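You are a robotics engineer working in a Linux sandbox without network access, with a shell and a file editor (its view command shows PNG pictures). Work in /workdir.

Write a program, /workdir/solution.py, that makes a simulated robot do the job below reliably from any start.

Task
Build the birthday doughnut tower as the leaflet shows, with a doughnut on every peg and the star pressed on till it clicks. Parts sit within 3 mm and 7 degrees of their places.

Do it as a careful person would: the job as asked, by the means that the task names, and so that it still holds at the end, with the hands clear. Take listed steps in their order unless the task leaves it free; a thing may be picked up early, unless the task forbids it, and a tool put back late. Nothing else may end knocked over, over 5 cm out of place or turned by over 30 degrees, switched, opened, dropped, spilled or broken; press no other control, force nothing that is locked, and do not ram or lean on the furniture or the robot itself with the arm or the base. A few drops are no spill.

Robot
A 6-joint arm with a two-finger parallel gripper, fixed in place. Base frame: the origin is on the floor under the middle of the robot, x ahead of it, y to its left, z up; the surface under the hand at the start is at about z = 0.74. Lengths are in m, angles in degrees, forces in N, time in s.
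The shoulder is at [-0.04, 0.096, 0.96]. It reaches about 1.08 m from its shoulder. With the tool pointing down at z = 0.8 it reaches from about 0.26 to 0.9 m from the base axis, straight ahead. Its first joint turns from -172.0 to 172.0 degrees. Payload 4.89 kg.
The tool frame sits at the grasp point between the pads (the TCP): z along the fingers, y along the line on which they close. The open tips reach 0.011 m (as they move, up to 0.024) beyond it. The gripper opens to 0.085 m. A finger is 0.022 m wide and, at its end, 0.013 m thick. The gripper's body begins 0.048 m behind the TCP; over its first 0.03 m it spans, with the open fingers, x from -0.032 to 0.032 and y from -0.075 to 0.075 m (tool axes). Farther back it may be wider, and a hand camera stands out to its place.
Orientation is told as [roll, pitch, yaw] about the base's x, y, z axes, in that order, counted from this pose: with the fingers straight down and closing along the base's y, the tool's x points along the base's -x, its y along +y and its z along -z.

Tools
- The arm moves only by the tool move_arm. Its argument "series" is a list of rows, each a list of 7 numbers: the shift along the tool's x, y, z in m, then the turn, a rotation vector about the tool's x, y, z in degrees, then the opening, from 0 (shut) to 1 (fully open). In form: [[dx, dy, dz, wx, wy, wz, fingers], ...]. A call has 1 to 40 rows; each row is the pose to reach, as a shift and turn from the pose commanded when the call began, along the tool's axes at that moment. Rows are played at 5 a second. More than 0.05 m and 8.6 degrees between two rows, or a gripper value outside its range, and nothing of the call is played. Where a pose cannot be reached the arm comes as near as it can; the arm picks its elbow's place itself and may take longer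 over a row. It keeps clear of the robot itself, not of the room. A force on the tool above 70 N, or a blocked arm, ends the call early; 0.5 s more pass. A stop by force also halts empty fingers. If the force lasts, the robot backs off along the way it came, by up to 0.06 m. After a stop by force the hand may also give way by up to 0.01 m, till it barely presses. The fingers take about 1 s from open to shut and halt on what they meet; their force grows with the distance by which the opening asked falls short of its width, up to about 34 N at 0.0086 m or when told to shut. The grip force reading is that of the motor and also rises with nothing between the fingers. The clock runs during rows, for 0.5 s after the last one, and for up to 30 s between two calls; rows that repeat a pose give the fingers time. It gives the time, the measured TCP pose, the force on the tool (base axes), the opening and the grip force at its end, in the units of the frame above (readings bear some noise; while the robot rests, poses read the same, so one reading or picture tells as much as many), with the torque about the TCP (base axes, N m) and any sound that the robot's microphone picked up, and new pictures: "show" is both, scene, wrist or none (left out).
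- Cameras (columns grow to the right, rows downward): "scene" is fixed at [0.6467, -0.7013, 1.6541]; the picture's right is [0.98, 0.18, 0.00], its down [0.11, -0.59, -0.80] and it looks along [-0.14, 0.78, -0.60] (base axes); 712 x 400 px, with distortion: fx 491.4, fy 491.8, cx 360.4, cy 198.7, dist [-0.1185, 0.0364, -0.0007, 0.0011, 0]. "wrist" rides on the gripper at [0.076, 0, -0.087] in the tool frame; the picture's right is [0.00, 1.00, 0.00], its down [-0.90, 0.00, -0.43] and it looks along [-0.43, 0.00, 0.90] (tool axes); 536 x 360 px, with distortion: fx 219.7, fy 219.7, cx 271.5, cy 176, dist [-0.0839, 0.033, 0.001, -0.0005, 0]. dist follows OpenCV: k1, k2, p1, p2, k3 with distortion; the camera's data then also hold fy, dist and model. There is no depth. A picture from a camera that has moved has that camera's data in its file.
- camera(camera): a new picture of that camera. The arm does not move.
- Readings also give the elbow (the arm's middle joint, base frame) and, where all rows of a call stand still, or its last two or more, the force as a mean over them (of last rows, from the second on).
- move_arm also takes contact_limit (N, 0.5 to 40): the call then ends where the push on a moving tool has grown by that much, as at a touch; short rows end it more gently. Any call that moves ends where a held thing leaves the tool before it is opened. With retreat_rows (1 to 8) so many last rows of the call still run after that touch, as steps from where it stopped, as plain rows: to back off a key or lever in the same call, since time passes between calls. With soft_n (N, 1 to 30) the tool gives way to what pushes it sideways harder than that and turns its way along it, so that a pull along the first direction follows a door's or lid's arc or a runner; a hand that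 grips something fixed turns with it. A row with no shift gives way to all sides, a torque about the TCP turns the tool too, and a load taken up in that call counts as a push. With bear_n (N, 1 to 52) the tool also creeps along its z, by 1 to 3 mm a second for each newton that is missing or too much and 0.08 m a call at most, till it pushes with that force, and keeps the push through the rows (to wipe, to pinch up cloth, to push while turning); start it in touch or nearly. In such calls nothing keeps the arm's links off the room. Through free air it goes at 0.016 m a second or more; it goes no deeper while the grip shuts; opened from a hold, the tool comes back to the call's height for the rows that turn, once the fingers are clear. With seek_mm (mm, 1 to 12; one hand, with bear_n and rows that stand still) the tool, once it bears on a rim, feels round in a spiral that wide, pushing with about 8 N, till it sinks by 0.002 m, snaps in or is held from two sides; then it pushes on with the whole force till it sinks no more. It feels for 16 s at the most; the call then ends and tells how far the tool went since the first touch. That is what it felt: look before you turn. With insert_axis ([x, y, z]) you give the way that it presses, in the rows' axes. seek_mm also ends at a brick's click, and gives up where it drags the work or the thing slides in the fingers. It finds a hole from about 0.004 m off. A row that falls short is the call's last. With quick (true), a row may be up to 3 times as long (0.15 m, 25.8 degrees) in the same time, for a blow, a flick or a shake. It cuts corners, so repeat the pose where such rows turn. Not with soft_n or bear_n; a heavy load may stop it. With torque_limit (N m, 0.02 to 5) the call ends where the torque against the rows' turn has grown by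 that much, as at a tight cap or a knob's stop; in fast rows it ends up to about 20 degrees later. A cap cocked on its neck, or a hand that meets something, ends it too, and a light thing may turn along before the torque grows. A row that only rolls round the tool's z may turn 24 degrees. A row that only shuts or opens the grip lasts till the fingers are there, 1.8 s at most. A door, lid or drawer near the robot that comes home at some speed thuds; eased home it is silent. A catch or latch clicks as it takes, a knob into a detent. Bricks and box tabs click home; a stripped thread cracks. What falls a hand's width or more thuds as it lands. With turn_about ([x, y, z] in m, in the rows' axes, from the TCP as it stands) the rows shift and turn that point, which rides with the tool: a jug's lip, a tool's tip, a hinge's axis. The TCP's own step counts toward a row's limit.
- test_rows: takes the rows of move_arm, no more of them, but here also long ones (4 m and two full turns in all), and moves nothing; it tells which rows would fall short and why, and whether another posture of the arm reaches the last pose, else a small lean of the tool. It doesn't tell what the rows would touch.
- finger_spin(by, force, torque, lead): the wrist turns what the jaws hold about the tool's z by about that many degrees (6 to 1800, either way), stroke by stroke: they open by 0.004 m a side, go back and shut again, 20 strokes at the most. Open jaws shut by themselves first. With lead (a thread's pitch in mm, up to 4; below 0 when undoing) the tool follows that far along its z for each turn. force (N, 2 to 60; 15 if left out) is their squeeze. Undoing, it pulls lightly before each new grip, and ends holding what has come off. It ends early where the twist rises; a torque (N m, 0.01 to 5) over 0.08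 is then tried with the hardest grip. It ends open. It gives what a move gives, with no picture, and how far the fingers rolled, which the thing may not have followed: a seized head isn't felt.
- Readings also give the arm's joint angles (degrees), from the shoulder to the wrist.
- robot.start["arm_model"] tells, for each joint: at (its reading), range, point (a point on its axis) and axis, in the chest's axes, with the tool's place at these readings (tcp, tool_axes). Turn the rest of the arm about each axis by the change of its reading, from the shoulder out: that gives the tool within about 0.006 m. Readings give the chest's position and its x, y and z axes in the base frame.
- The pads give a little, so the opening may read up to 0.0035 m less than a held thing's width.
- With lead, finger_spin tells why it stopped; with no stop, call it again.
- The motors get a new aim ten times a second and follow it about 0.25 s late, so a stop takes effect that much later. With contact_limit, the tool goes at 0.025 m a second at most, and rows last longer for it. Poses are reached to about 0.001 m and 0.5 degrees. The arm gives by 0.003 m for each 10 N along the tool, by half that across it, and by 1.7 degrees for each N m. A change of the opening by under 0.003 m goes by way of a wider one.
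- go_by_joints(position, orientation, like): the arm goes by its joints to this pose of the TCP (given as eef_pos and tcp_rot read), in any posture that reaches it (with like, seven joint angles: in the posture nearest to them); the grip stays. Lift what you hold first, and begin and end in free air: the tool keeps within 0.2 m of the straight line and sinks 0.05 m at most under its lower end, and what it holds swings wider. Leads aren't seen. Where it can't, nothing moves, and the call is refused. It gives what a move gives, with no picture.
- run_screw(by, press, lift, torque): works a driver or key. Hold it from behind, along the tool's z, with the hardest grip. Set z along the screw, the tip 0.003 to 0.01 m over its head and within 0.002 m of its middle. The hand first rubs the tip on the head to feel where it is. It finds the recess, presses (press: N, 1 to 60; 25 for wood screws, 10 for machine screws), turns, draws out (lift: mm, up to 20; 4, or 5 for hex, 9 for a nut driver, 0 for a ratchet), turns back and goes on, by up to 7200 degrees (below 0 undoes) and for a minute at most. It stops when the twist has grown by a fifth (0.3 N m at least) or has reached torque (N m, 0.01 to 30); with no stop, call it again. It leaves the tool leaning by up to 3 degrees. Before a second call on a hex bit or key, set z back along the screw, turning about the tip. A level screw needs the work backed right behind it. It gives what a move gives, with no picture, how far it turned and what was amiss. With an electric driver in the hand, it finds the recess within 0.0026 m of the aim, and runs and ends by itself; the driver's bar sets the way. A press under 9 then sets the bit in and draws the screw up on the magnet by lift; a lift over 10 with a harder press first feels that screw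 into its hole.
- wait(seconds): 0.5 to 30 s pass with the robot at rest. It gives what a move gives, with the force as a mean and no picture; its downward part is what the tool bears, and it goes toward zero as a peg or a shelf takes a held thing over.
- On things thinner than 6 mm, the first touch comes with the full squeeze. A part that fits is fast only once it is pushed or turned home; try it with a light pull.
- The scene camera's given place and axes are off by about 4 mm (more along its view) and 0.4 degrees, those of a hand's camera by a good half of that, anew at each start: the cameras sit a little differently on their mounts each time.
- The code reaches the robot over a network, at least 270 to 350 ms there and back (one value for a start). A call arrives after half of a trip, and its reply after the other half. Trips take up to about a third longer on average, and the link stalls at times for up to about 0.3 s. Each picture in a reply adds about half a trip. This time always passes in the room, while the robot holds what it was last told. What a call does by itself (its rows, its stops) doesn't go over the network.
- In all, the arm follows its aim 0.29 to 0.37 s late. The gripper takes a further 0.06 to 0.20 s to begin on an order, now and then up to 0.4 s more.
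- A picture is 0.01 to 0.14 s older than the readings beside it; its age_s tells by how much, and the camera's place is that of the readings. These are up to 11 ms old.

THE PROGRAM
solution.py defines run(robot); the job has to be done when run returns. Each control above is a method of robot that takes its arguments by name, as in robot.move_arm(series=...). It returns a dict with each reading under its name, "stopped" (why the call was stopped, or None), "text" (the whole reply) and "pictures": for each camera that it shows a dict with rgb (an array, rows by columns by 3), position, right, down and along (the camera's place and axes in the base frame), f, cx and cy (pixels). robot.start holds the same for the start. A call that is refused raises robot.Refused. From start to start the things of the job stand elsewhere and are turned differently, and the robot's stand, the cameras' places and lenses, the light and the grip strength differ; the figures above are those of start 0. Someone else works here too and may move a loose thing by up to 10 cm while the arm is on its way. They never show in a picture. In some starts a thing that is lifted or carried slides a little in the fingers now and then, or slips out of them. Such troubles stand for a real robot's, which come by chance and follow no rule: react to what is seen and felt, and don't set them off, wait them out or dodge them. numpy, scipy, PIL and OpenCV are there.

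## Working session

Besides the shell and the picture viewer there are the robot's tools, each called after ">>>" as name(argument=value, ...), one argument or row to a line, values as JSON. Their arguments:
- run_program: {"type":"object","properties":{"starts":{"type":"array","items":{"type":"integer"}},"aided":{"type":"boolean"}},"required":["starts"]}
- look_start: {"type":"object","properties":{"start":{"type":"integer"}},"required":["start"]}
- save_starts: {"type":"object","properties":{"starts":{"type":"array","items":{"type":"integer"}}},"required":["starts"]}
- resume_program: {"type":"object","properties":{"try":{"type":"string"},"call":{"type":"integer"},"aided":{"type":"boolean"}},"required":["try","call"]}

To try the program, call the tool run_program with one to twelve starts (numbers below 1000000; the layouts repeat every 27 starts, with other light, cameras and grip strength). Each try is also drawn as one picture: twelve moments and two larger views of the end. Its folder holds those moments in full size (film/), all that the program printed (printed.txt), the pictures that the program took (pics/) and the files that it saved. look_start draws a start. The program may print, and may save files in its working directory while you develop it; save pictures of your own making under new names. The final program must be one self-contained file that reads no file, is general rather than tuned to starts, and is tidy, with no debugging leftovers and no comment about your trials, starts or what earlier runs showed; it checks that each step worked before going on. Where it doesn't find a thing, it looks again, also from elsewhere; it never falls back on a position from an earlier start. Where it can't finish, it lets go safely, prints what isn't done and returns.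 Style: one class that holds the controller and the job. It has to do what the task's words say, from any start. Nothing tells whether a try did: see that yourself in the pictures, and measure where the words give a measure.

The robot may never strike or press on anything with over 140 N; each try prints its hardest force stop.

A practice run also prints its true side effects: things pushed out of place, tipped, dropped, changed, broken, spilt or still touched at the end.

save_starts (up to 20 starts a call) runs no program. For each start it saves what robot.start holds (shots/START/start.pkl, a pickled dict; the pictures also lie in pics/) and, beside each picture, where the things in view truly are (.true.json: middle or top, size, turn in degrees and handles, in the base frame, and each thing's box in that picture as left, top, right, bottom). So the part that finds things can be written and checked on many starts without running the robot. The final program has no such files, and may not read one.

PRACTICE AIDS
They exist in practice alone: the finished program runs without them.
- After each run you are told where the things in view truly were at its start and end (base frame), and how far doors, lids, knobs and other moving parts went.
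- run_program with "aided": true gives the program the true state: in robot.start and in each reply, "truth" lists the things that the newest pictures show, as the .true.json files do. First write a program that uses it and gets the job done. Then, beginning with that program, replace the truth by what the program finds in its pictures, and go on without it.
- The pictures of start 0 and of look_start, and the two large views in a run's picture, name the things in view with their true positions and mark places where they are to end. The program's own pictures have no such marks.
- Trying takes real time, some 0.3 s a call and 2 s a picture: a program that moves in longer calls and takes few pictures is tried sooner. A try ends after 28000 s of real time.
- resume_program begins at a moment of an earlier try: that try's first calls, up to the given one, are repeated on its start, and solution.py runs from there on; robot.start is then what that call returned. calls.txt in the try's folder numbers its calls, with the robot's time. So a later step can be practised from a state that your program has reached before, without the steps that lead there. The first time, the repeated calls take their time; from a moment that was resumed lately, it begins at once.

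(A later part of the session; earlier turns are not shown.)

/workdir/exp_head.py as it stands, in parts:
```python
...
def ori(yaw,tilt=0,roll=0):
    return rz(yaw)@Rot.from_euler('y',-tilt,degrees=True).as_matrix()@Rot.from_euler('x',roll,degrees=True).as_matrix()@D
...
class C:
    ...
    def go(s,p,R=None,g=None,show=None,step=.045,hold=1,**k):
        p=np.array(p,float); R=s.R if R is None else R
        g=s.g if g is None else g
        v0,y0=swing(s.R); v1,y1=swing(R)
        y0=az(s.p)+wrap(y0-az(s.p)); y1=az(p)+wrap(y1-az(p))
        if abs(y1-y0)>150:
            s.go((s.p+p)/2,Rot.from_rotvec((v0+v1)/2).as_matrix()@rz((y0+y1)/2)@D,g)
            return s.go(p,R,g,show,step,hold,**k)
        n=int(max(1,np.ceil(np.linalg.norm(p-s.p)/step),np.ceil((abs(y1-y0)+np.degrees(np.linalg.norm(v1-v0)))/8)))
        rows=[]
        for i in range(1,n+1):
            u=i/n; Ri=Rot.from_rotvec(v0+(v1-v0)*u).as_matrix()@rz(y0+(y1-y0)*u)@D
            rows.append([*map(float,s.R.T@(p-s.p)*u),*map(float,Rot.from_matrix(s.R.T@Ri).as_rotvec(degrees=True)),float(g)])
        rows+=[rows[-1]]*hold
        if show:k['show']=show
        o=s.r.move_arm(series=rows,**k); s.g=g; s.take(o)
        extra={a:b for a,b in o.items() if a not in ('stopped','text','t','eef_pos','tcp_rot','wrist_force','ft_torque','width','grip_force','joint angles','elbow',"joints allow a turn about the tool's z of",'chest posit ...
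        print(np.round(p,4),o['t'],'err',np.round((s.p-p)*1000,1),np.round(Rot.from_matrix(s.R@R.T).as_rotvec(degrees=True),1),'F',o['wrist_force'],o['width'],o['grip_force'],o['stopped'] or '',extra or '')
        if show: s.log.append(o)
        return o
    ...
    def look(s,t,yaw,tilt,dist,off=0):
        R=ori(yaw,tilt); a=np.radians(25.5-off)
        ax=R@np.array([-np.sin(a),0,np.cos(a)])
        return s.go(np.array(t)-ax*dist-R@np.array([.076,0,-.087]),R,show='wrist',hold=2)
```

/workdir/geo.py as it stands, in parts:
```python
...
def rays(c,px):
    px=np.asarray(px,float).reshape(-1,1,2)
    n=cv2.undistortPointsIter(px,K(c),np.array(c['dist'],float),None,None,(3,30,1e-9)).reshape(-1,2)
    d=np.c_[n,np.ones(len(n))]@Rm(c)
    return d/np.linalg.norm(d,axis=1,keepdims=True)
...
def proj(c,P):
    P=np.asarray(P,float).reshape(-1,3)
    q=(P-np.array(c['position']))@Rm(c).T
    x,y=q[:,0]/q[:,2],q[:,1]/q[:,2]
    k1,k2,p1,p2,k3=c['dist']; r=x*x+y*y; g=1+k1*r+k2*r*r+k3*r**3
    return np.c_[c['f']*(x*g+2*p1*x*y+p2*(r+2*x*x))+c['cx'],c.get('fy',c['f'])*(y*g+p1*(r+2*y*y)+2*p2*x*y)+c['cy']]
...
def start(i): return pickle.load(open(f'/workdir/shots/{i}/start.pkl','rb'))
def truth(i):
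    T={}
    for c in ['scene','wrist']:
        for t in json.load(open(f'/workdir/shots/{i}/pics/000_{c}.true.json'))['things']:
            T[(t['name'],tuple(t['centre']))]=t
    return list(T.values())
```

```bash
cd /workdir; d=$(ls -d runs/*|tail -1); cut -c1-260 $d/printed.txt | head -24; python3 -c "
from geo import *
L=pickle.load(open('$d/log.pkl','rb'))
print([[ (t['name'],t['centre'],t['size'],t['yaw']) for t in o['truth'] if 'star' in t['name']] for o in L])
ims=[cv2.cvtColor(list(o['pictures'].values())[0]['rgb'],cv2.COLOR_RGB2BGR) for o in L]
t=[cv2.resize(i[60:260,170:370],None,fx=2,fy=2,interpolation=cv2.INTER_CUBIC) for i in ims[:8]]
t2=[cv2.resize(i,(533,330)) for i in ims[9:12]]
cv2.imwrite('v/a.png',np.vstack([np.hstack(t[:4]),np.hstack(t[4:]),cv2.resize(np.hstack(t2),(1600,330))]))
"
```

```text
[0.62 0.1  0.97] 3.5 err [ 2.2 -0.3  1. ] [-0.2  0.1  0. ] F [-0.9, -0.1, -0.2] 0.0852 0.0  
[0.6227 0.0997 0.971 ] 4.8 err [-0.5  0.   0. ] [0. 0. 0.] F [0.2, -1.3, -0.3] 0.0852 0.0  
[0.6227 0.0997 0.971 ] 6.2 err [ 0.4  0.2 -0.2] [0. 0. 0.] F [0.4, 0.2, 0.8] 0.0852 0.2  
[0.6226 0.0999 0.9708] 7.6 err [-0.3 -0.1 -0.1] [0. 0. 0.] F [-0.3, -0.4, -0.5] 0.0852 0.0  
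[0.6213 0.0998 0.9707] 8.9 err [-1.2  0.1 -0.7] [0. 0. 0.] F [-0.2, 0.0, 0.8] 0.0852 0.1  
[0.6201 0.1004 0.97  ] 10.3 err [ 0.1 -0.5  0.1] [0. 0. 0.] F [-0.1, 0.2, -0.6] 0.0852 0.1  
[0.6202 0.0994 0.9701] 11.7 err [0.  0.5 0. ] [0. 0. 0.] F [0.1, 0.2, -0.9] 0.0852 0.0  
[0.6202 0.0989 0.9701] 13.1 err [-0.7 -0.1  0. ] [0. 0. 0.] F [-0.3, 0.8, -0.3] 0.0852 0.1  
[0.6195 0.0988 0.9706] 14.4 err [ 0.   0.1 -0.5] [0. 0. 0.] F [0.2, -0.7, 0.1] 0.0852 0.0  
[0.6195 0.0989 0.9696] 15.8 err [0.  0.  0.5] [0. 0. 0.] F [-0.2, 0.6, 0.4] 0.0852 0.1  
[0.6195 0.0989 0.9691] 17.1 err [0. 0. 1.] [0. 0. 0.] F [0.2, 0.5, 0.3] 0.0852 0.0  
[0.634  0.0792 0.8668] 20.9 err [ 1.1 -0.  -0.8] [ 0.1 -0.1  0.1] F [-0.8, 0.0, 0.1] 0.0852 0.0  {'mean force': [0.19, -0.34, 0.06]}
[0.6346 0.0359 0.8489] 25.5 err [-0.7  1.1 -0.6] [-0.1  0.   0.2] F [0.3, 0.0, -0.3] 0.0852 0.0  {'mean force': [0.2, 0.22, 0.51]}
[0.6262 0.0271 0.8188] 27.8 err [-0.5 -0.8  0.4] [ 0.   0.2 -0.3] F [-0.9, -0.3, 0.6] 0.0852 0.0  {'mean force': [-0.13, -0.11, 0.63]}
[0.6  0.   0.95] 29.9 err [-1.9 -1.2 -0.7] [ 0.3 -0.1 -0.1] F [-0.4, -0.5, 0.8] 0.0852 0.1  
[0.5  0.12 0.95] 31.9 err [-0.3  1.  -0.6] [-0.2 -0.2  0.3] F [-0.7, 0.4, 0.1] 0.0852 0.1  
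[0.5241 0.1184 0.8625] 36.1 err [1.1 0.4 0.5] [-0.2  0.2 -0. ] F [-1.0, 0.2, 0.0] 0.0852 0.1  {'mean force': [0.18, -0.04, -0.18]}
[0.5096 0.1332 0.8628] 40.2 err [0.  0.2 0.8] [0.4 0.2 0. ] F [0.5, -0.5, 0.1] 0.0852 0.1  
[0.4939 0.1476 0.8625] 44.4 err [ 0.5  0.4 -0.2] [-0.1 -0.  -0. ] F [0.3, -0.2, -0.3] 0.0852 0.0  {'mean force': [0.11, 0.1, -0.18]}
[0.47 0.12 0.95] 47.3 err [ 0.  -1.   0.3] [-0.1 -0.4 -0.2] F [-0.6, 0.2, 0.1] 0.0852 0.1  
[0.4667 0.1405 0.8238] 50.5 err [-1.4  0.9 -0.8] [-0.   0.3  0.2] F [-0.6, 0.8, 0.0] 0.0852 0.1  {'mean force': [-0.01, -0.09, 1.31]}
[0.45 0.12 0.95] 53.4 err [ 0.  -0.1 -0.2] [-0.  -0.1 -0.4] F [-0.8, 1.1, -1.0] 0.0852 0.0  
[0.25 0.55 0.95] 56.8 err [-0.1 -1.8 -1.7] [0. 0. 0.] F [0.4, -0.1, 0.8] 0.0852 0.1  
[0.2898 0.5933 0.8173] 59.0 err [-1.4  0.6  1.3] [ 0.1  0.1 -0. ] F [-0.3, 0.3, -0.1] 0.0852 0.1  {'mean force': [0.29, 0.49, -0.26]}
[[], [], [], [], [], [], [], [], [], [], [('star topper', [0.506, 0.127, 0.785], [0.049, 0.018, 0.072], -129.0)], [('star topper', [0.506, 0.127, 0.785], [0.049, 0.018, 0.072], -129.0)], [('star topper', [0.506, 0.127, 0.785], [0.049, 0.018, 0.072], -129.0)]]
```

View /workdir/v/a.png

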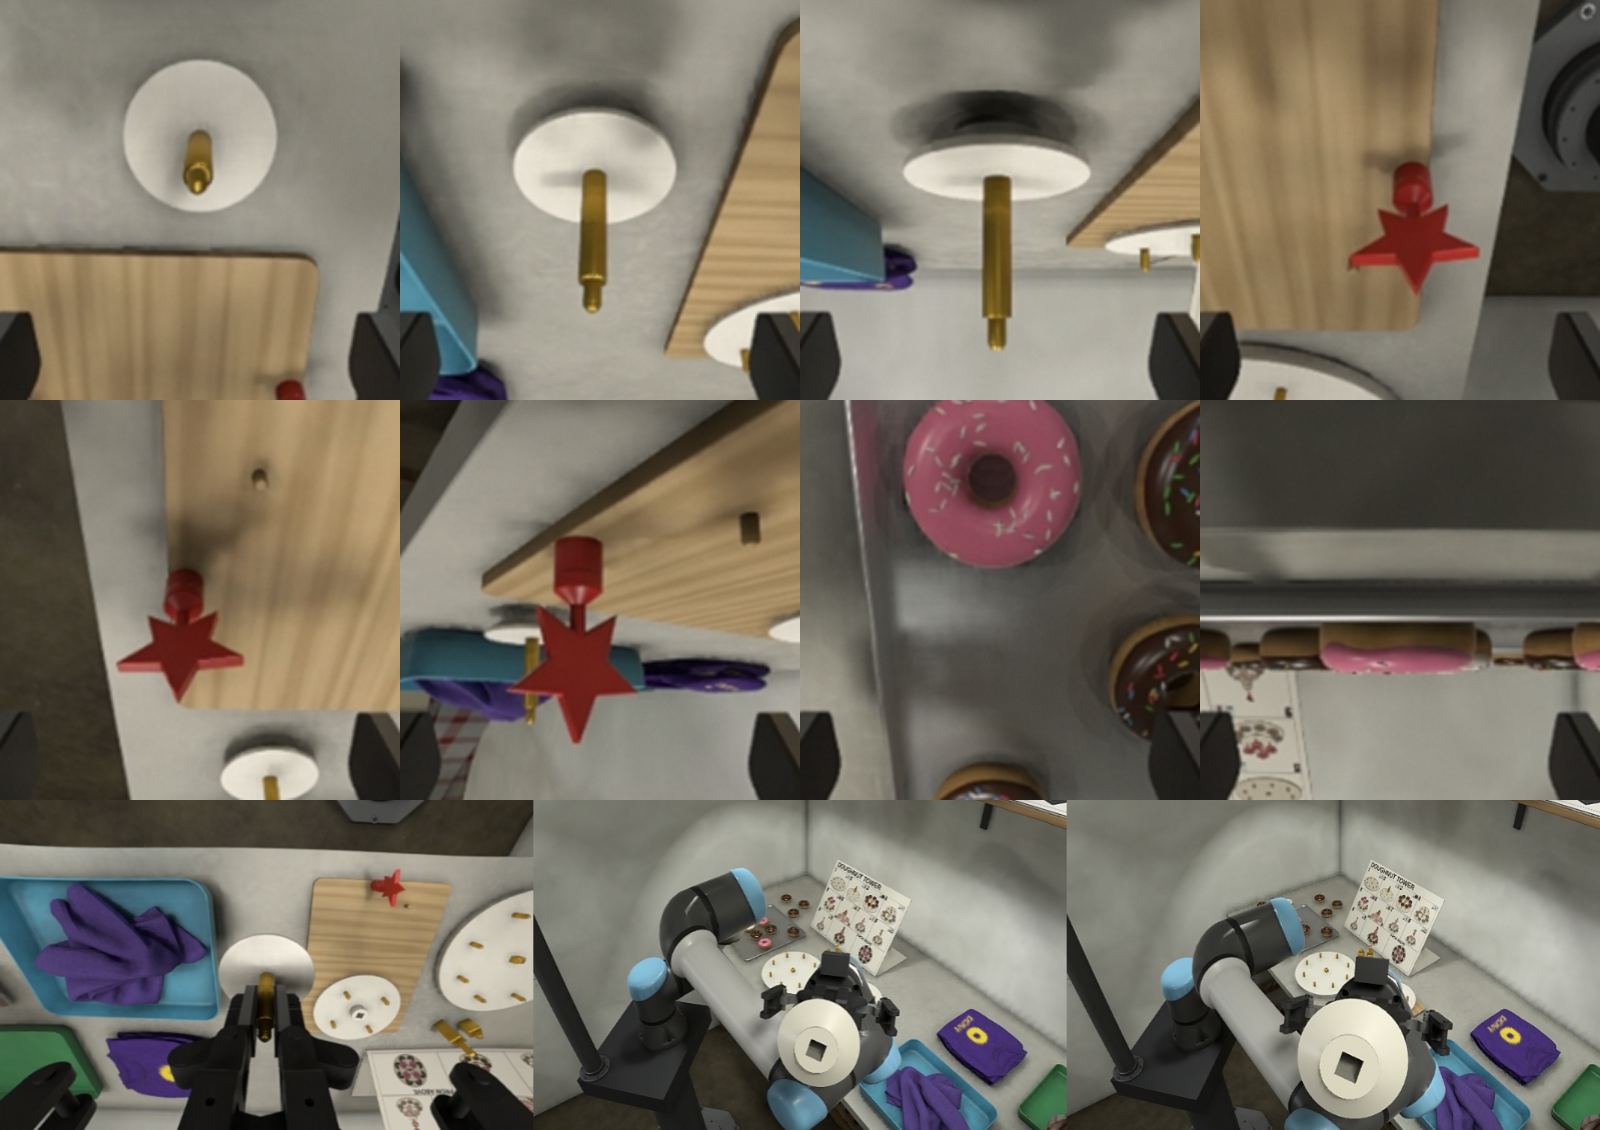

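```bash
cd /workdir; cat > t1.py <<'E'
from geo import *
tiles=[]
for i in range(27):
    T=truth(i); s=start(i)['pictures']['scene']
    D=[t for t in T if 'dough' in t['name']]
    P=np.array([t['centre'] for t in D]); d=np.linalg.norm(P[:,None,:2]-P[None,:,:2],axis=2)+np.eye(len(P))
    print(i,'tilts',[(t['name'][:2],t['centre'],t['tilt']) for t in D if t['tilt']>0],'gap %.3f'%d.min(),'rmax %.3f'%np.hypot(P[:,0]-.06,P[:,1]).max(),sorted(set(P[:,2])))
    b=np.array(T[0]['centre'])
    u=np.array([.7071,-.7071]);v=np.array([.7071,.7071])
    U,V=np.meshgrid(np.arange(-.75,.6,.0033),np.arange(.6,-.25,-.0033))
    W=np.c_[b[:2]+U.reshape(-1,1)*u+V.reshape(-1,1)*v,np.full(U.size,.742)]
    px=proj(s,W).reshape(*U.shape,2).astype(np.float32)
    tiles.append(cv2.putText(cv2.remap(s['rgb'][...,::-1],px[...,0],px[...,1],1),str(i),(5,20),0,.7,(0,255,255),2))
tiles.append(tiles[-1]*0)
cv2.imwrite('v/a.png',np.vstack([np.hstack(tiles[k*4:k*4+4]) for k in range(7)]))
E
python3 t1.py | sed 's/np.float64//g'
```

```text
0 tilts [] gap 0.074 rmax 0.955 [(0.751), (0.755)]
1 tilts [] gap 0.074 rmax 0.987 [(0.751), (0.755)]
2 tilts [] gap 0.074 rmax 0.962 [(0.751), (0.755)]
3 tilts [] gap 0.074 rmax 0.886 [(0.751), (0.755)]
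4 tilts [] gap 0.074 rmax 0.918 [(0.751), (0.755)]
5 tilts [] gap 0.074 rmax 0.966 [(0.751), (0.755)]
6 tilts [] gap 0.074 rmax 0.968 [(0.751), (0.755)]
7 tilts [] gap 0.074 rmax 0.938 [(0.751), (0.755)]
8 tilts [] gap 0.074 rmax 0.967 [(0.751), (0.755)]
9 tilts [] gap 0.075 rmax 1.008 [(0.751), (0.755)]
10 tilts [] gap 0.074 rmax 0.988 [(0.751), (0.755)]
11 tilts [] gap 0.074 rmax 0.986 [(0.751), (0.755)]
12 tilts [] gap 0.074 rmax 0.872 [(0.751), (0.755)]
13 tilts [] gap 0.074 rmax 0.935 [(0.751), (0.755)]
14 tilts [] gap 0.074 rmax 0.944 [(0.751), (0.755)]
15 tilts [] gap 0.074 rmax 0.999 [(0.751), (0.755)]
16 tilts [] gap 0.074 rmax 0.938 [(0.751), (0.755)]
17 tilts [] gap 0.074 rmax 0.913 [(0.751), (0.755)]
18 tilts [] gap 0.074 rmax 0.962 [(0.751), (0.755)]
19 tilts [] gap 0.074 rmax 0.990 [(0.751), (0.755)]
20 tilts [] gap 0.074 rmax 1.029 [(0.751), (0.755)]
21 tilts [] gap 0.074 rmax 0.989 [(0.751), (0.755)]
22 tilts [] gap 0.074 rmax 0.973 [(0.751), (0.755)]
23 tilts [] gap 0.074 rmax 0.990 [(0.751), (0.755)]
24 tilts [] gap 0.074 rmax 1.001 [(0.751), (0.755)]
25 tilts [] gap 0.074 rmax 0.856 [(0.751), (0.755)]
26 tilts [] gap 0.074 rmax 0.946 [(0.751), (0.755)]
```

View /workdir/v/a.png

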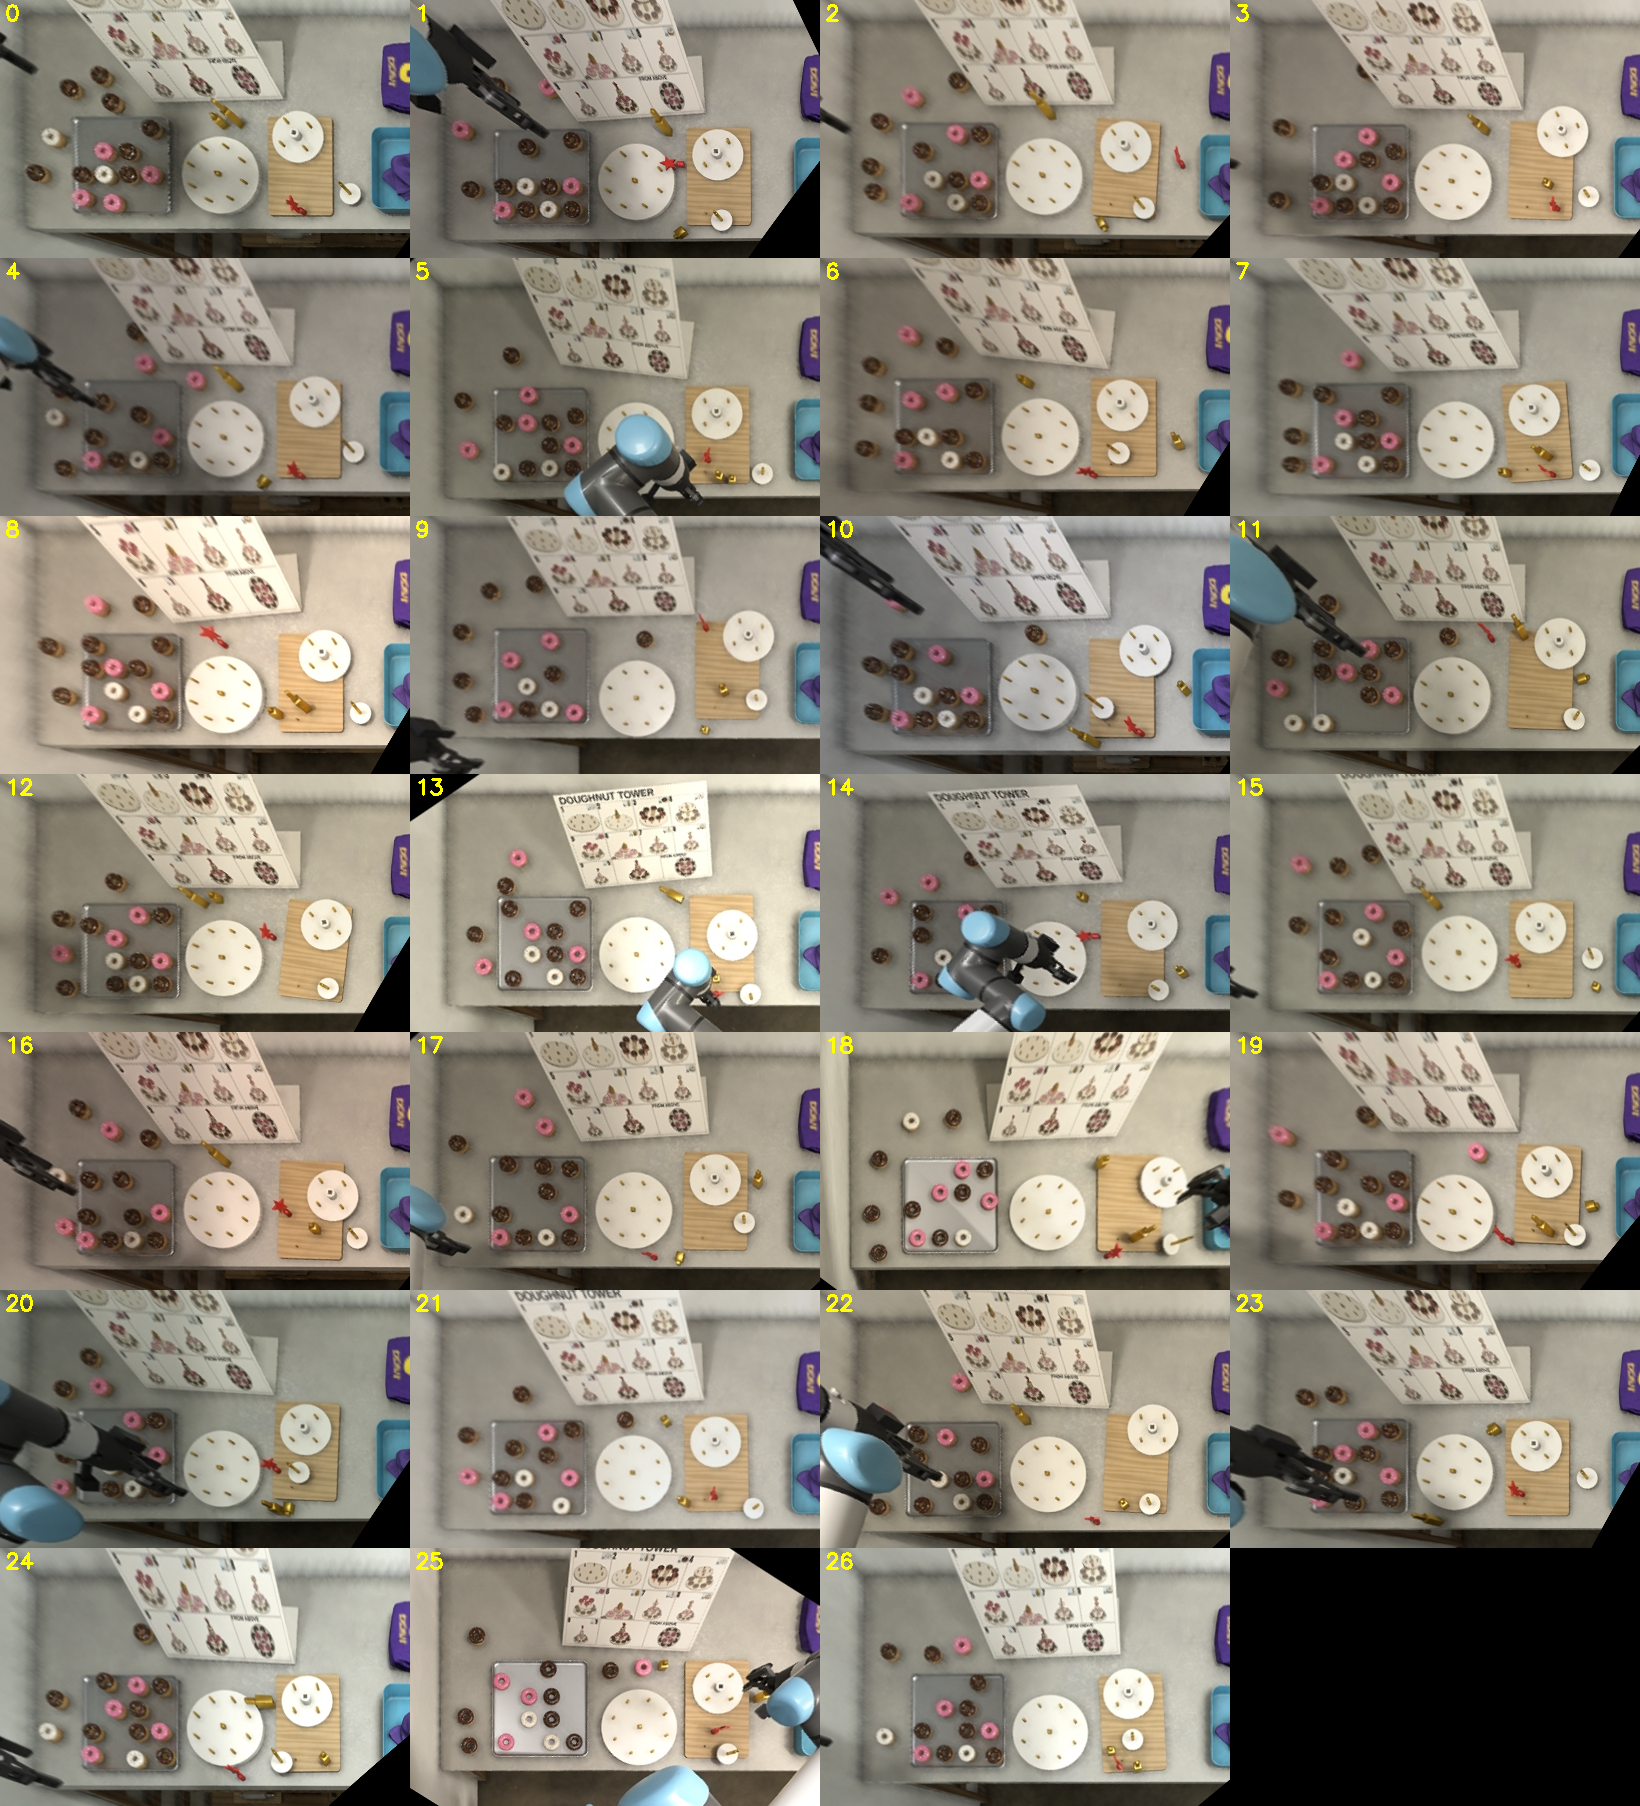

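```bash
cd /workdir; python3 -c "
from geo import *
for i,px,e in ((0,[[650,15]],.406),(14,[[550,178]],.45),(13,[[600,75]],.43),(4,[[600,70]],.40)):
    c=start(i)['pictures']['scene'];d=rays(c,px)[0];o=c['position']
    print(i,[(z,round(((o+d*(z-o[2])/d[2])[:2].sum())*.7071-e,3)) for z in (1.2,1.3,1.4,1.5)])
"
cat exp_head.py | sed 's/^        print(np.round(p,4)/        if o["stopped"] or np.linalg.norm(s.p-p)>.005: print(np.round(p,4)/' > solution.py; cat >> solution.py <<'E'
def run(robot):
    c=C(robot)
    T={t['name']:t for t in robot.start['truth']}
    def pol(a,r,z): return [.06+r*np.cos(np.radians(a)),r*np.sin(np.radians(a)),z]
    c.go([*c.p[:2],1.08])
    for a in (5,30,55,80): c.go(pol(a,.52,1.08),ori(a),show='wrist',hold=2)
    for a in (80,55,30,5): c.go(pol(a,.58,1.08),ori(a,22),show='wrist',hold=2)
    b=np.array(T['round tower base']['centre'])
    c.go([*b[:2],1.0],ori(45))
    c.look(b,-50,0,.25,15); c.look(b,45,0,.25,15); c.look(b,140,0,.25,15); c.go([*b[:2],1.0],ori(45)); c.look(b,45,35,.22,8)
    for n in ('long pillar','short pillar','top plate','middle plate'):
        c.go([*c.p[:2],.95],ori(35))
        p=np.array(T[n]['centre'])
        far=np.hypot(p[0]-.06,p[1])>.8
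        c.go([p[0]-.04,p[1]-.04,.95],ori(35))
        c.look(p,0,15*far+5,.22,5); c.look(p,70,15*far+5,.22,5)
    c.go([*c.p[:2],1.0],ori(35))
    pickle.dump(dict(log=c.log,start=robot.start),open('log.pkl','wb'))
E
```

```text
0 [(1.2, np.float64(1.28)), (1.3, np.float64(0.9)), (1.4, np.float64(0.52)), (1.5, np.float64(0.141))]
14 [(1.2, np.float64(0.605)), (1.3, np.float64(0.522)), (1.4, np.float64(0.44)), (1.5, np.float64(0.357))]
13 [(1.2, np.float64(0.702)), (1.3, np.float64(0.615)), (1.4, np.float64(0.528)), (1.5, np.float64(0.441))]
4 [(1.2, np.float64(1.007)), (1.3, np.float64(0.795)), (1.4, np.float64(0.582)), (1.5, np.float64(0.369))]
```

>>> run_program(
  starts=[1,5,8,11,13,18,20,24],
  aided=true,
)

```text
start 1: the program ran to its end; ended at 90 s after 32 calls; force stops 0; side effects: none; picture: runs/006_start1/film.png
truly, at the start (base frame, m): round tower base middle [0.509, 0.382, 0.758], turned -45.0 degrees; long pillar middle [0.699, 0.432, 0.783], turned -140.0 degrees; middle plate middle [0.757, 0.255, 0.762], turned -45.0 degrees; short pillar middle [0.488, 0.164, 0.752], turned 168.0 degrees; top plate middle [0.615, 0.091, 0.788], turned 137.0 degrees; chocolate doughnut middle [0.196, 0.566, 0.755], turned -172.0 degrees; chocolate doughnut middle [0.301, 0.566, 0.755], turned 93.0 degrees; chocolate doughnut middle [0.41, 0.923, 0.751], turned -49.0 degrees; chocolate doughnut middle [0.458, 0.619, 0.755], turned -150.0 degrees; chocolate doughnut middle [0.301, 0.462, 0.755], turned -66.0 degrees; chocolate doughnut middle [0.341, 0.707, 0.755], turned -14.0 degrees; chocolate doughnut middle [0.196, 0.671, 0.755], turned -13.0 degrees; chocolate doughnut middle [0.114, 0.746, 0.751], turned 128.0 degrees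; pink doughnut middle [0.144, 0.619, 0.755], turned 135.0 degrees; pink doughnut middle [0.353, 0.514, 0.755], turned 146.0 degrees; pink doughnut middle [0.229, 0.903, 0.751], turned 93.0 degrees
truly, at the end (base frame, m): round tower base middle [0.509, 0.382, 0.758], turned -45.0 degrees; long pillar middle [0.699, 0.432, 0.783], turned -140.0 degrees; middle plate middle [0.757, 0.255, 0.762], turned -45.0 degrees; short pillar middle [0.488, 0.164, 0.752], turned 168.0 degrees; top plate middle [0.615, 0.091, 0.788], turned 137.0 degrees; chocolate doughnut middle [0.196, 0.566, 0.755], turned -172.0 degrees; chocolate doughnut middle [0.301, 0.566, 0.755], turned 93.0 degrees; chocolate doughnut middle [0.458, 0.619, 0.755], turned -150.0 degrees; chocolate doughnut middle [0.301, 0.462, 0.755], turned -66.0 degrees; chocolate doughnut middle [0.341, 0.707, 0.755], turned -14.0 degrees; chocolate doughnut middle [0.196, 0.671, 0.755], turned -13.0 degrees; chocolate doughnut middle [0.114, 0.746, 0.751], turned 128.0 degrees; pink doughnut middle [0.144, 0.619, 0.755], turned 135.0 degrees; pink doughnut middle [0.353, 0.514, 0.755], turned 146.0 degrees; white doughnut middle [0.248, 0.514, 0.755], turned -119.0 degrees; white doughnut middle [0.248, 0.619, 0.755], turned 40.0 degrees
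[0.578  0.0453 1.08  ] 5.0 err [-3.8 -3.6 -0.7] [-0.1 -0.1  0.1] F [0.1, 0.9, 0.3] 0.0851 0.1  {'mean force': [-0.31, -0.87, 0.01]}
[0.5103 0.26   1.08  ] 7.9 err [4.  2.5 1.9] [ 0.3  0.1 -0.3] F [-0.6, -0.1, -0.2] 0.0851 0.3  {'mean force': [-0.06, 0.84, -0.17]}
[0.3927 0.4751 1.08  ] 18.2 err [ 1.7 -2.   5.5] [ 0.  -0.3  0.2] F [0.0, -1.0, 0.7] 0.0851 0.1  {'mean force': [0.45, -0.38, -0.3]}
[0.6876 0.432  0.9015] 51.8 err [-4.3  2.9 -2.4] [0.2 0.  0.2] F [-0.4, 0.4, -1.0] 0.0851 0.1  {'mean force': [0.25, 0.28, -0.32]}

start 5: the program ran to its end; ended at 88 s after 32 calls; force stops 0; side effects: none; picture: runs/006_start5/film.png
truly, at the start (base frame, m): round tower base middle [0.58, 0.382, 0.758], turned -45.0 degrees; long pillar middle [0.684, 0.097, 0.792], turned -155.0 degrees; middle plate middle [0.828, 0.255, 0.762], turned -45.0 degrees; short pillar middle [0.709, 0.066, 0.77], turned -47.0 degrees; top plate middle [0.793, 0.012, 0.779], turned -57.0 degrees; chocolate doughnut middle [0.267, 0.566, 0.755], turned -172.0 degrees; chocolate doughnut middle [0.371, 0.566, 0.755], turned 93.0 degrees; chocolate doughnut middle [0.319, 0.723, 0.755], turned -161.0 degrees; chocolate doughnut middle [0.498, 0.574, 0.755], turned -147.0 degrees; chocolate doughnut middle [0.371, 0.462, 0.755], turned -66.0 degrees; chocolate doughnut middle [0.491, 0.865, 0.751], turned 102.0 degrees; chocolate doughnut middle [0.275, 0.874, 0.751], turned -4.0 degrees; chocolate doughnut middle [0.424, 0.619, 0.755], turned -55.0 degrees; pink doughnut middle [0.173, 0.748, 0.751], turned 6.0 degrees; pink doughnut middle [0.424, 0.514, 0.755], turned 146.0 degrees; pink doughnut middle [0.371, 0.671, 0.755], turned -108.0 degrees
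truly, at the end (base frame, m): round tower base middle [0.58, 0.382, 0.758], turned -45.0 degrees; long pillar middle [0.684, 0.097, 0.792], turned -155.0 degrees; middle plate middle [0.828, 0.255, 0.762], turned -45.0 degrees; short pillar middle [0.709, 0.066, 0.77], turned -47.0 degrees; top plate middle [0.793, 0.012, 0.779], turned -57.0 degrees; chocolate doughnut middle [0.267, 0.566, 0.755], turned -172.0 degrees; chocolate doughnut middle [0.371, 0.566, 0.755], turned 93.0 degrees; chocolate doughnut middle [0.319, 0.723, 0.755], turned -161.0 degrees; chocolate doughnut middle [0.498, 0.574, 0.755], turned -147.0 degrees; chocolate doughnut middle [0.371, 0.462, 0.755], turned -66.0 degrees; chocolate doughnut middle [0.491, 0.865, 0.751], turned 102.0 degrees; chocolate doughnut middle [0.275, 0.874, 0.751], turned -4.0 degrees; chocolate doughnut middle [0.424, 0.619, 0.755], turned -55.0 degrees; pink doughnut middle [0.173, 0.748, 0.751], turned 6.0 degrees; pink doughnut middle [0.424, 0.514, 0.755], turned 146.0 degrees; pink doughnut middle [0.371, 0.671, 0.755], turned -108.0 degrees
[0.6378 0.0506 1.08  ] 21.9 err [-3.  -4.2 -0.1] [-0.1 -0.1  0.1] F [-0.4, 0.2, -1.2] 0.0854 0.0  {'mean force': [0.11, -0.55, -0.14]}

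start 8: the program ran to its end; ended at 94 s after 32 calls; force stops 0; side effects: none; picture: runs/006_start8/film.png
truly, at the start (base frame, m): round tower base middle [0.59, 0.409, 0.758], turned -48.0 degrees; long pillar middle [0.749, 0.189, 0.792], turned -99.0 degrees; middle plate middle [0.91, 0.267, 0.762], turned -133.0 degrees; short pillar middle [0.669, 0.238, 0.77], turned 144.0 degrees; top plate middle [0.861, 0.053, 0.779], turned 157.0 degrees; chocolate doughnut middle [0.304, 0.911, 0.751], turned 143.0 degrees; chocolate doughnut middle [0.612, 0.794, 0.751], turned -46.0 degrees; chocolate doughnut middle [0.354, 0.759, 0.755], turned -161.0 degrees; chocolate doughnut middle [0.564, 0.654, 0.755], turned -150.0 degrees; chocolate doughnut middle [0.407, 0.497, 0.755], turned -66.0 degrees; chocolate doughnut middle [0.407, 0.811, 0.755], turned 51.0 degrees; chocolate doughnut middle [0.221, 0.77, 0.751], turned -53.0 degrees; chocolate doughnut middle [0.459, 0.654, 0.755], turned -55.0 degrees; pink doughnut middle [0.25, 0.654, 0.755], turned 135.0 degrees; pink doughnut middle [0.459, 0.549, 0.755], turned 146.0 degrees; pink doughnut middle [0.407, 0.706, 0.755], turned -108.0 degrees
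truly, at the end (base frame, m): round tower base middle [0.59, 0.409, 0.758], turned -48.0 degrees; long pillar middle [0.749, 0.189, 0.792], turned -99.0 degrees; middle plate middle [0.91, 0.267, 0.762], turned -133.0 degrees; short pillar middle [0.669, 0.238, 0.77], turned 144.0 degrees; top plate middle [0.861, 0.053, 0.779], turned 157.0 degrees; chocolate doughnut middle [0.612, 0.794, 0.751], turned -46.0 degrees; chocolate doughnut middle [0.354, 0.759, 0.755], turned -161.0 degrees; chocolate doughnut middle [0.564, 0.654, 0.755], turned -150.0 degrees; chocolate doughnut middle [0.407, 0.497, 0.755], turned -66.0 degrees; chocolate doughnut middle [0.407, 0.811, 0.755], turned 51.0 degrees; chocolate doughnut middle [0.221, 0.77, 0.751], turned -53.0 degrees; chocolate doughnut middle [0.459, 0.654, 0.755], turned -55.0 degrees; pink doughnut middle [0.25, 0.654, 0.755], turned 135.0 degrees; pink doughnut middle [0.459, 0.549, 0.755], turned 146.0 degrees; pink doughnut middle [0.407, 0.706, 0.755], turned -108.0 degrees; pink doughnut middle [0.505, 0.897, 0.751], turned -38.0 degrees
[0.578  0.0453 1.08  ] 3.1 err [-410.9  336.2    0.8] [ 0.1  0.1 -4.5] F [0.4, -0.6, -0.3] 0.0854 0.0  {'out of reach, approached as far as the arm can': "row 3 (row 3: the arm would meet the robot's body; short by 0.02 m and 0.0 degrees)"}

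start 11: the program ran to its end; ended at 92 s after 32 calls; force stops 0; side effects: none; picture: runs/006_start11/film.png
truly, at the start (base frame, m): round tower base middle [0.417, 0.454, 0.758], turned -44.0 degrees; long pillar middle [0.719, 0.429, 0.792], turned -8.0 degrees; middle plate middle [0.784, 0.328, 0.762], turned -42.0 degrees; short pillar middle [0.759, 0.195, 0.752], turned -17.0 degrees; top plate middle [0.649, 0.111, 0.783], turned -19.0 degrees; chocolate doughnut middle [0.345, 0.944, 0.751], turned 136.0 degrees; chocolate doughnut middle [0.23, 0.637, 0.755], turned 93.0 degrees; chocolate doughnut middle [0.177, 0.794, 0.755], turned -161.0 degrees; chocolate doughnut middle [0.387, 0.689, 0.755], turned -150.0 degrees; chocolate doughnut middle [0.543, 0.597, 0.751], turned -91.0 degrees; chocolate doughnut middle [0.23, 0.846, 0.755], turned 51.0 degrees; chocolate doughnut middle [0.113, 0.924, 0.751], turned -105.0 degrees; chocolate doughnut middle [0.282, 0.689, 0.755], turned -55.0 degrees; pink doughnut middle [0.035, 0.866, 0.751], turned -139.0 degrees; pink doughnut middle [0.282, 0.585, 0.755], turned 146.0 degrees; pink doughnut middle [0.23, 0.742, 0.755], turned -108.0 degrees
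truly, at the end (base frame, m): round tower base middle [0.417, 0.454, 0.758], turned -44.0 degrees; long pillar middle [0.719, 0.429, 0.792], turned -8.0 degrees; middle plate middle [0.784, 0.328, 0.762], turned -42.0 degrees; short pillar middle [0.759, 0.195, 0.752], turned -17.0 degrees; top plate middle [0.649, 0.111, 0.783], turned -19.0 degrees; chocolate doughnut middle [0.345, 0.944, 0.751], turned 136.0 degrees; chocolate doughnut middle [0.177, 0.794, 0.755], turned -161.0 degrees; chocolate doughnut middle [0.543, 0.597, 0.751], turned -91.0 degrees; chocolate doughnut middle [0.23, 0.846, 0.755], turned 51.0 degrees; pink doughnut middle [0.334, 0.742, 0.755], turned 157.0 degrees; star topper middle [0.639, 0.501, 0.776], turned 100.0 degrees; narrow board middle [0.657, 0.292, 0.749], turned -47.0 degrees; tower leaflet middle [0.675, 0.682, 0.873], turned -45.0 degrees; folded purple t-shirt middle [1.108, 0.192, 0.771], turned -134.0 degrees; folded purple t-shirt middle [1.108, 0.197, 0.75], turned -136.0 degrees; purple t-shirt middle [0.918, -0.034, 0.77]
[0.6378 0.0506 1.08  ] 23.5 err [ 0.5 -5.7 -1.6] [-0.4 -0.  -0. ] F [0.5, -0.2, -0.6] 0.0851 0.0  {'mean force': [0.37, -0.84, -0.07]}
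[0.417 0.454 1.   ] 27.0 err [-0.9  5.8  0.8] [-0.  -0.1 -0.3] F [0.2, -0.7, 0.1] 0.0851 0.0

start 13: the program ran to its end; ended at 91 s after 32 calls; force stops 0; side effects: none; picture: runs/006_start13/film.png
truly, at the start (base frame, m): round tower base middle [0.418, 0.447, 0.758], turned -43.0 degrees; long pillar middle [0.639, 0.511, 0.752], turned 120.0 degrees; middle plate middle [0.685, 0.273, 0.762], turned 57.0 degrees; short pillar middle [0.545, 0.208, 0.77], turned 137.0 degrees; top plate middle [0.582, 0.087, 0.783], turned 53.0 degrees; chocolate doughnut middle [0.076, 0.677, 0.755], turned 147.0 degrees; chocolate doughnut middle [0.23, 0.637, 0.755], turned 93.0 degrees; chocolate doughnut middle [0.274, 0.91, 0.751], turned -131.0 degrees; chocolate doughnut middle [0.387, 0.689, 0.755], turned -150.0 degrees; chocolate doughnut middle [0.23, 0.532, 0.755], turned -66.0 degrees; chocolate doughnut middle [0.23, 0.846, 0.755], turned 51.0 degrees; chocolate doughnut middle [0.09, 0.87, 0.751], turned -75.0 degrees; chocolate doughnut middle [0.282, 0.689, 0.755], turned -55.0 degrees; pink doughnut middle [0.035, 0.776, 0.751], turned 76.0 degrees; pink doughnut middle [0.282, 0.585, 0.755], turned 146.0 degrees; pink doughnut middle [0.23, 0.742, 0.755], turned -108.0 degrees
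truly, at the end (base frame, m): round tower base middle [0.418, 0.447, 0.758], turned -43.0 degrees; long pillar middle [0.639, 0.511, 0.752], turned 120.0 degrees; middle plate middle [0.685, 0.273, 0.762], turned 57.0 degrees; short pillar middle [0.545, 0.208, 0.77], turned 137.0 degrees; top plate middle [0.582, 0.087, 0.783], turned 53.0 degrees; chocolate doughnut middle [0.076, 0.677, 0.755], turned 147.0 degrees; chocolate doughnut middle [0.23, 0.637, 0.755], turned 93.0 degrees; chocolate doughnut middle [0.274, 0.91, 0.751], turned -131.0 degrees; chocolate doughnut middle [0.387, 0.689, 0.755], turned -150.0 degrees; chocolate doughnut middle [0.23, 0.532, 0.755], turned -66.0 degrees; chocolate doughnut middle [0.23, 0.846, 0.755], turned 51.0 degrees; chocolate doughnut middle [0.09, 0.87, 0.751], turned -75.0 degrees; chocolate doughnut middle [0.282, 0.689, 0.755], turned -55.0 degrees; pink doughnut middle [0.035, 0.776, 0.751], turned 76.0 degrees; pink doughnut middle [0.282, 0.585, 0.755], turned 146.0 degrees; pink doughnut middle [0.23, 0.742, 0.755], turned -108.0 degrees

start 18: the program ran to its end; ended at 89 s after 32 calls; force stops 0; side effects: none; picture: runs/006_start18/film.png
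truly, at the start (base frame, m): round tower base middle [0.362, 0.446, 0.758], turned -48.0 degrees; long pillar middle [0.502, 0.188, 0.792], turned -92.0 degrees; middle plate middle [0.703, 0.243, 0.762], turned -132.0 degrees; short pillar middle [0.596, 0.435, 0.77], turned 148.0 degrees; top plate middle [0.571, 0.084, 0.782], turned 12.0 degrees; chocolate doughnut middle [0.054, 0.637, 0.755], turned -172.0 degrees; chocolate doughnut middle [-0.044, 0.852, 0.751], turned 118.0 degrees; chocolate doughnut middle [0.366, 0.883, 0.751], turned -76.0 degrees; chocolate doughnut middle [0.316, 0.689, 0.755], turned -150.0 degrees; chocolate doughnut middle [0.057, 0.766, 0.755], turned -17.0 degrees; chocolate doughnut middle [-0.119, 0.746, 0.751], turned 31.0 degrees; chocolate doughnut middle [0.1, 0.961, 0.751], turned -37.0 degrees; chocolate doughnut middle [0.211, 0.689, 0.755], turned -55.0 degrees; pink doughnut middle [0.002, 0.689, 0.755], turned 135.0 degrees; pink doughnut middle [0.252, 0.607, 0.755], turned 180.0 degrees; pink doughnut middle [0.159, 0.742, 0.755], turned -108.0 degrees
truly, at the end (base frame, m): round tower base middle [0.362, 0.446, 0.758], turned -48.0 degrees; long pillar middle [0.502, 0.188, 0.792], turned -92.0 degrees; middle plate middle [0.703, 0.243, 0.762], turned -132.0 degrees; short pillar middle [0.596, 0.435, 0.77], turned 148.0 degrees; top plate middle [0.571, 0.084, 0.782], turned 12.0 degrees; chocolate doughnut middle [0.054, 0.637, 0.755], turned -172.0 degrees; chocolate doughnut middle [-0.044, 0.852, 0.751], turned 118.0 degrees; chocolate doughnut middle [0.366, 0.883, 0.751], turned -76.0 degrees; chocolate doughnut middle [0.316, 0.689, 0.755], turned -150.0 degrees; chocolate doughnut middle [0.057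, 0.766, 0.755], turned -17.0 degrees; chocolate doughnut middle [-0.119, 0.746, 0.751], turned 31.0 degrees; chocolate doughnut middle [0.1, 0.961, 0.751], turned -37.0 degrees; chocolate doughnut middle [0.211, 0.689, 0.755], turned -55.0 degrees; pink doughnut middle [0.002, 0.689, 0.755], turned 135.0 degrees; pink doughnut middle [0.252, 0.607, 0.755], turned 180.0 degrees; pink doughnut middle [0.159, 0.742, 0.755], turned -108.0 degrees

start 20: the program ran to its end; ended at 88 s after 32 calls; force stops 0; side effects: none; picture: runs/006_start20/film.png
truly, at the start (base frame, m): round tower base middle [0.565, 0.364, 0.758], turned -50.0 degrees; long pillar middle [0.601, 0.137, 0.783], turned -132.0 degrees; middle plate middle [0.848, 0.261, 0.762], turned -47.0 degrees; short pillar middle [0.623, 0.119, 0.752], turned 70.0 degrees; top plate middle [0.735, 0.17, 0.788], turned -49.0 degrees; chocolate doughnut middle [0.267, 0.566, 0.755], turned -172.0 degrees; chocolate doughnut middle [0.238, 0.754, 0.751], turned 136.0 degrees; chocolate doughnut middle [0.528, 0.619, 0.755], turned -150.0 degrees; chocolate doughnut middle [0.371, 0.462, 0.755], turned -66.0 degrees; chocolate doughnut middle [0.52, 0.921, 0.751], turned -70.0 degrees; chocolate doughnut middle [0.387, 0.908, 0.751], turned 140.0 degrees; chocolate doughnut middle [0.424, 0.619, 0.755], turned -55.0 degrees; pink doughnut middle [0.156, 0.688, 0.751], turned 23.0 degrees; pink doughnut middle [0.452, 0.534, 0.755], turned 65.0 degrees; pink doughnut middle [0.476, 0.829, 0.751], turned 137.0 degrees; pink doughnut middle [0.476, 0.671, 0.755], turned 157.0 degrees
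truly, at the end (base frame, m): round tower base middle [0.565, 0.364, 0.758], turned -50.0 degrees; long pillar middle [0.601, 0.137, 0.783], turned -132.0 degrees; middle plate middle [0.848, 0.261, 0.762], turned -47.0 degrees; short pillar middle [0.623, 0.119, 0.752], turned 70.0 degrees; top plate middle [0.735, 0.17, 0.788], turned -49.0 degrees; chocolate doughnut middle [0.267, 0.566, 0.755], turned -172.0 degrees; chocolate doughnut middle [0.528, 0.619, 0.755], turned -150.0 degrees; chocolate doughnut middle [0.371, 0.462, 0.755], turned -66.0 degrees; chocolate doughnut middle [0.424, 0.619, 0.755], turned -55.0 degrees; pink doughnut middle [0.452, 0.534, 0.755], turned 65.0 degrees; pink doughnut middle [0.476, 0.671, 0.755], turned 157.0 degrees; white doughnut middle [0.319, 0.514, 0.755], turned -119.0 degrees; white doughnut middle [0.319, 0.619, 0.755], turned 40.0 degrees; star topper middle [0.69, 0.233, 0.785], turned 168.0 degrees; narrow board middle [0.799, 0.217, 0.749], turned -47.0 degrees
[0.1503 0.5121 1.08  ] 11.4 err [ 4.  -1.5  4.4] [-0.1  0.1  0.2] F [0.1, 0.0, 0.7] 0.0852 0.0  {'mean force': [-0.55, 0.31, 0.22]}

start 24: the program ran to its end; ended at 91 s after 32 calls; force stops 0; side effects: none; picture: runs/006_start24/film.png
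truly, at the start (base frame, m): round tower base middle [0.474, 0.488, 0.758], turned -45.0 degrees; long pillar middle [0.613, 0.466, 0.759], turned 50.0 degrees; middle plate middle [0.726, 0.362, 0.762], turned -44.0 degrees; short pillar middle [0.631, 0.18, 0.77], turned -176.0 degrees; top plate middle [0.525, 0.269, 0.788], turned 128.0 degrees; chocolate doughnut middle [0.306, 0.863, 0.755], turned 7.0 degrees; chocolate doughnut middle [0.265, 0.672, 0.755], turned 93.0 degrees; chocolate doughnut middle [0.151, 0.944, 0.751], turned -127.0 degrees; chocolate doughnut middle [0.422, 0.725, 0.755], turned -150.0 degrees; chocolate doughnut middle [0.272, 0.554, 0.755], turned 136.0 degrees; chocolate doughnut middle [0.503, 0.898, 0.751], turned -58.0 degrees; chocolate doughnut middle [0.161, 0.777, 0.755], turned -13.0 degrees; chocolate doughnut middle [0.317, 0.725, 0.755], turned -55.0 degrees; pink doughnut middle [0.108, 0.725, 0.755], turned 135.0 degrees; pink doughnut middle [0.317, 0.62, 0.755], turned 146.0 degrees; pink doughnut middle [0.265, 0.777, 0.755], turned -108.0 degrees
truly, at the end (base frame, m): round tower base middle [0.474, 0.488, 0.758], turned -45.0 degrees; long pillar middle [0.613, 0.466, 0.759], turned 50.0 degrees; middle plate middle [0.726, 0.362, 0.762], turned -44.0 degrees; short pillar middle [0.631, 0.18, 0.77], turned -176.0 degrees; top plate middle [0.525, 0.269, 0.788], turned 128.0 degrees; chocolate doughnut middle [0.306, 0.863, 0.755], turned 7.0 degrees; chocolate doughnut middle [0.265, 0.672, 0.755], turned 93.0 degrees; chocolate doughnut middle [0.151, 0.944, 0.751], turned -127.0 degrees; chocolate doughnut middle [0.422, 0.725, 0.755], turned -150.0 degrees; chocolate doughnut middle [0.272, 0.554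, 0.755], turned 136.0 degrees; chocolate doughnut middle [0.503, 0.898, 0.751], turned -58.0 degrees; chocolate doughnut middle [0.161, 0.777, 0.755], turned -13.0 degrees; chocolate doughnut middle [0.317, 0.725, 0.755], turned -55.0 degrees; pink doughnut middle [0.108, 0.725, 0.755], turned 135.0 degrees; pink doughnut middle [0.317, 0.62, 0.755], turned 146.0 degrees; pink doughnut middle [0.265, 0.777, 0.755], turned -108.0 degrees
[0.474 0.488 1.   ] 27.9 err [2.2 1.3 4.3] [-0.  -0.3 -0.1] F [-0.2, 0.3, 0.6] 0.0853 0.1
```

```bash
cd /workdir; ls runs
```

```text
003_start0
004_start0
005_start0
006_start1
006_start11
006_start13
006_start18
006_start20
006_start24
006_start5
006_start8
```

```bash
cd /workdir
python3 -c "
from geo import *
rows=[]
for s in (11,20):
    L=pickle.load(open(f'runs/006_start{s}/log.pkl','rb'))['log']
    ims=[o['pictures']['wrist']['rgb'][:290,:,::-1] for o in L]
    rows+=[np.hstack(ims[:4]),np.hstack(ims[4:8][::-1])]
cv2.imwrite('v/a.png',np.vstack(rows))
"
```

```text
(no output)
```

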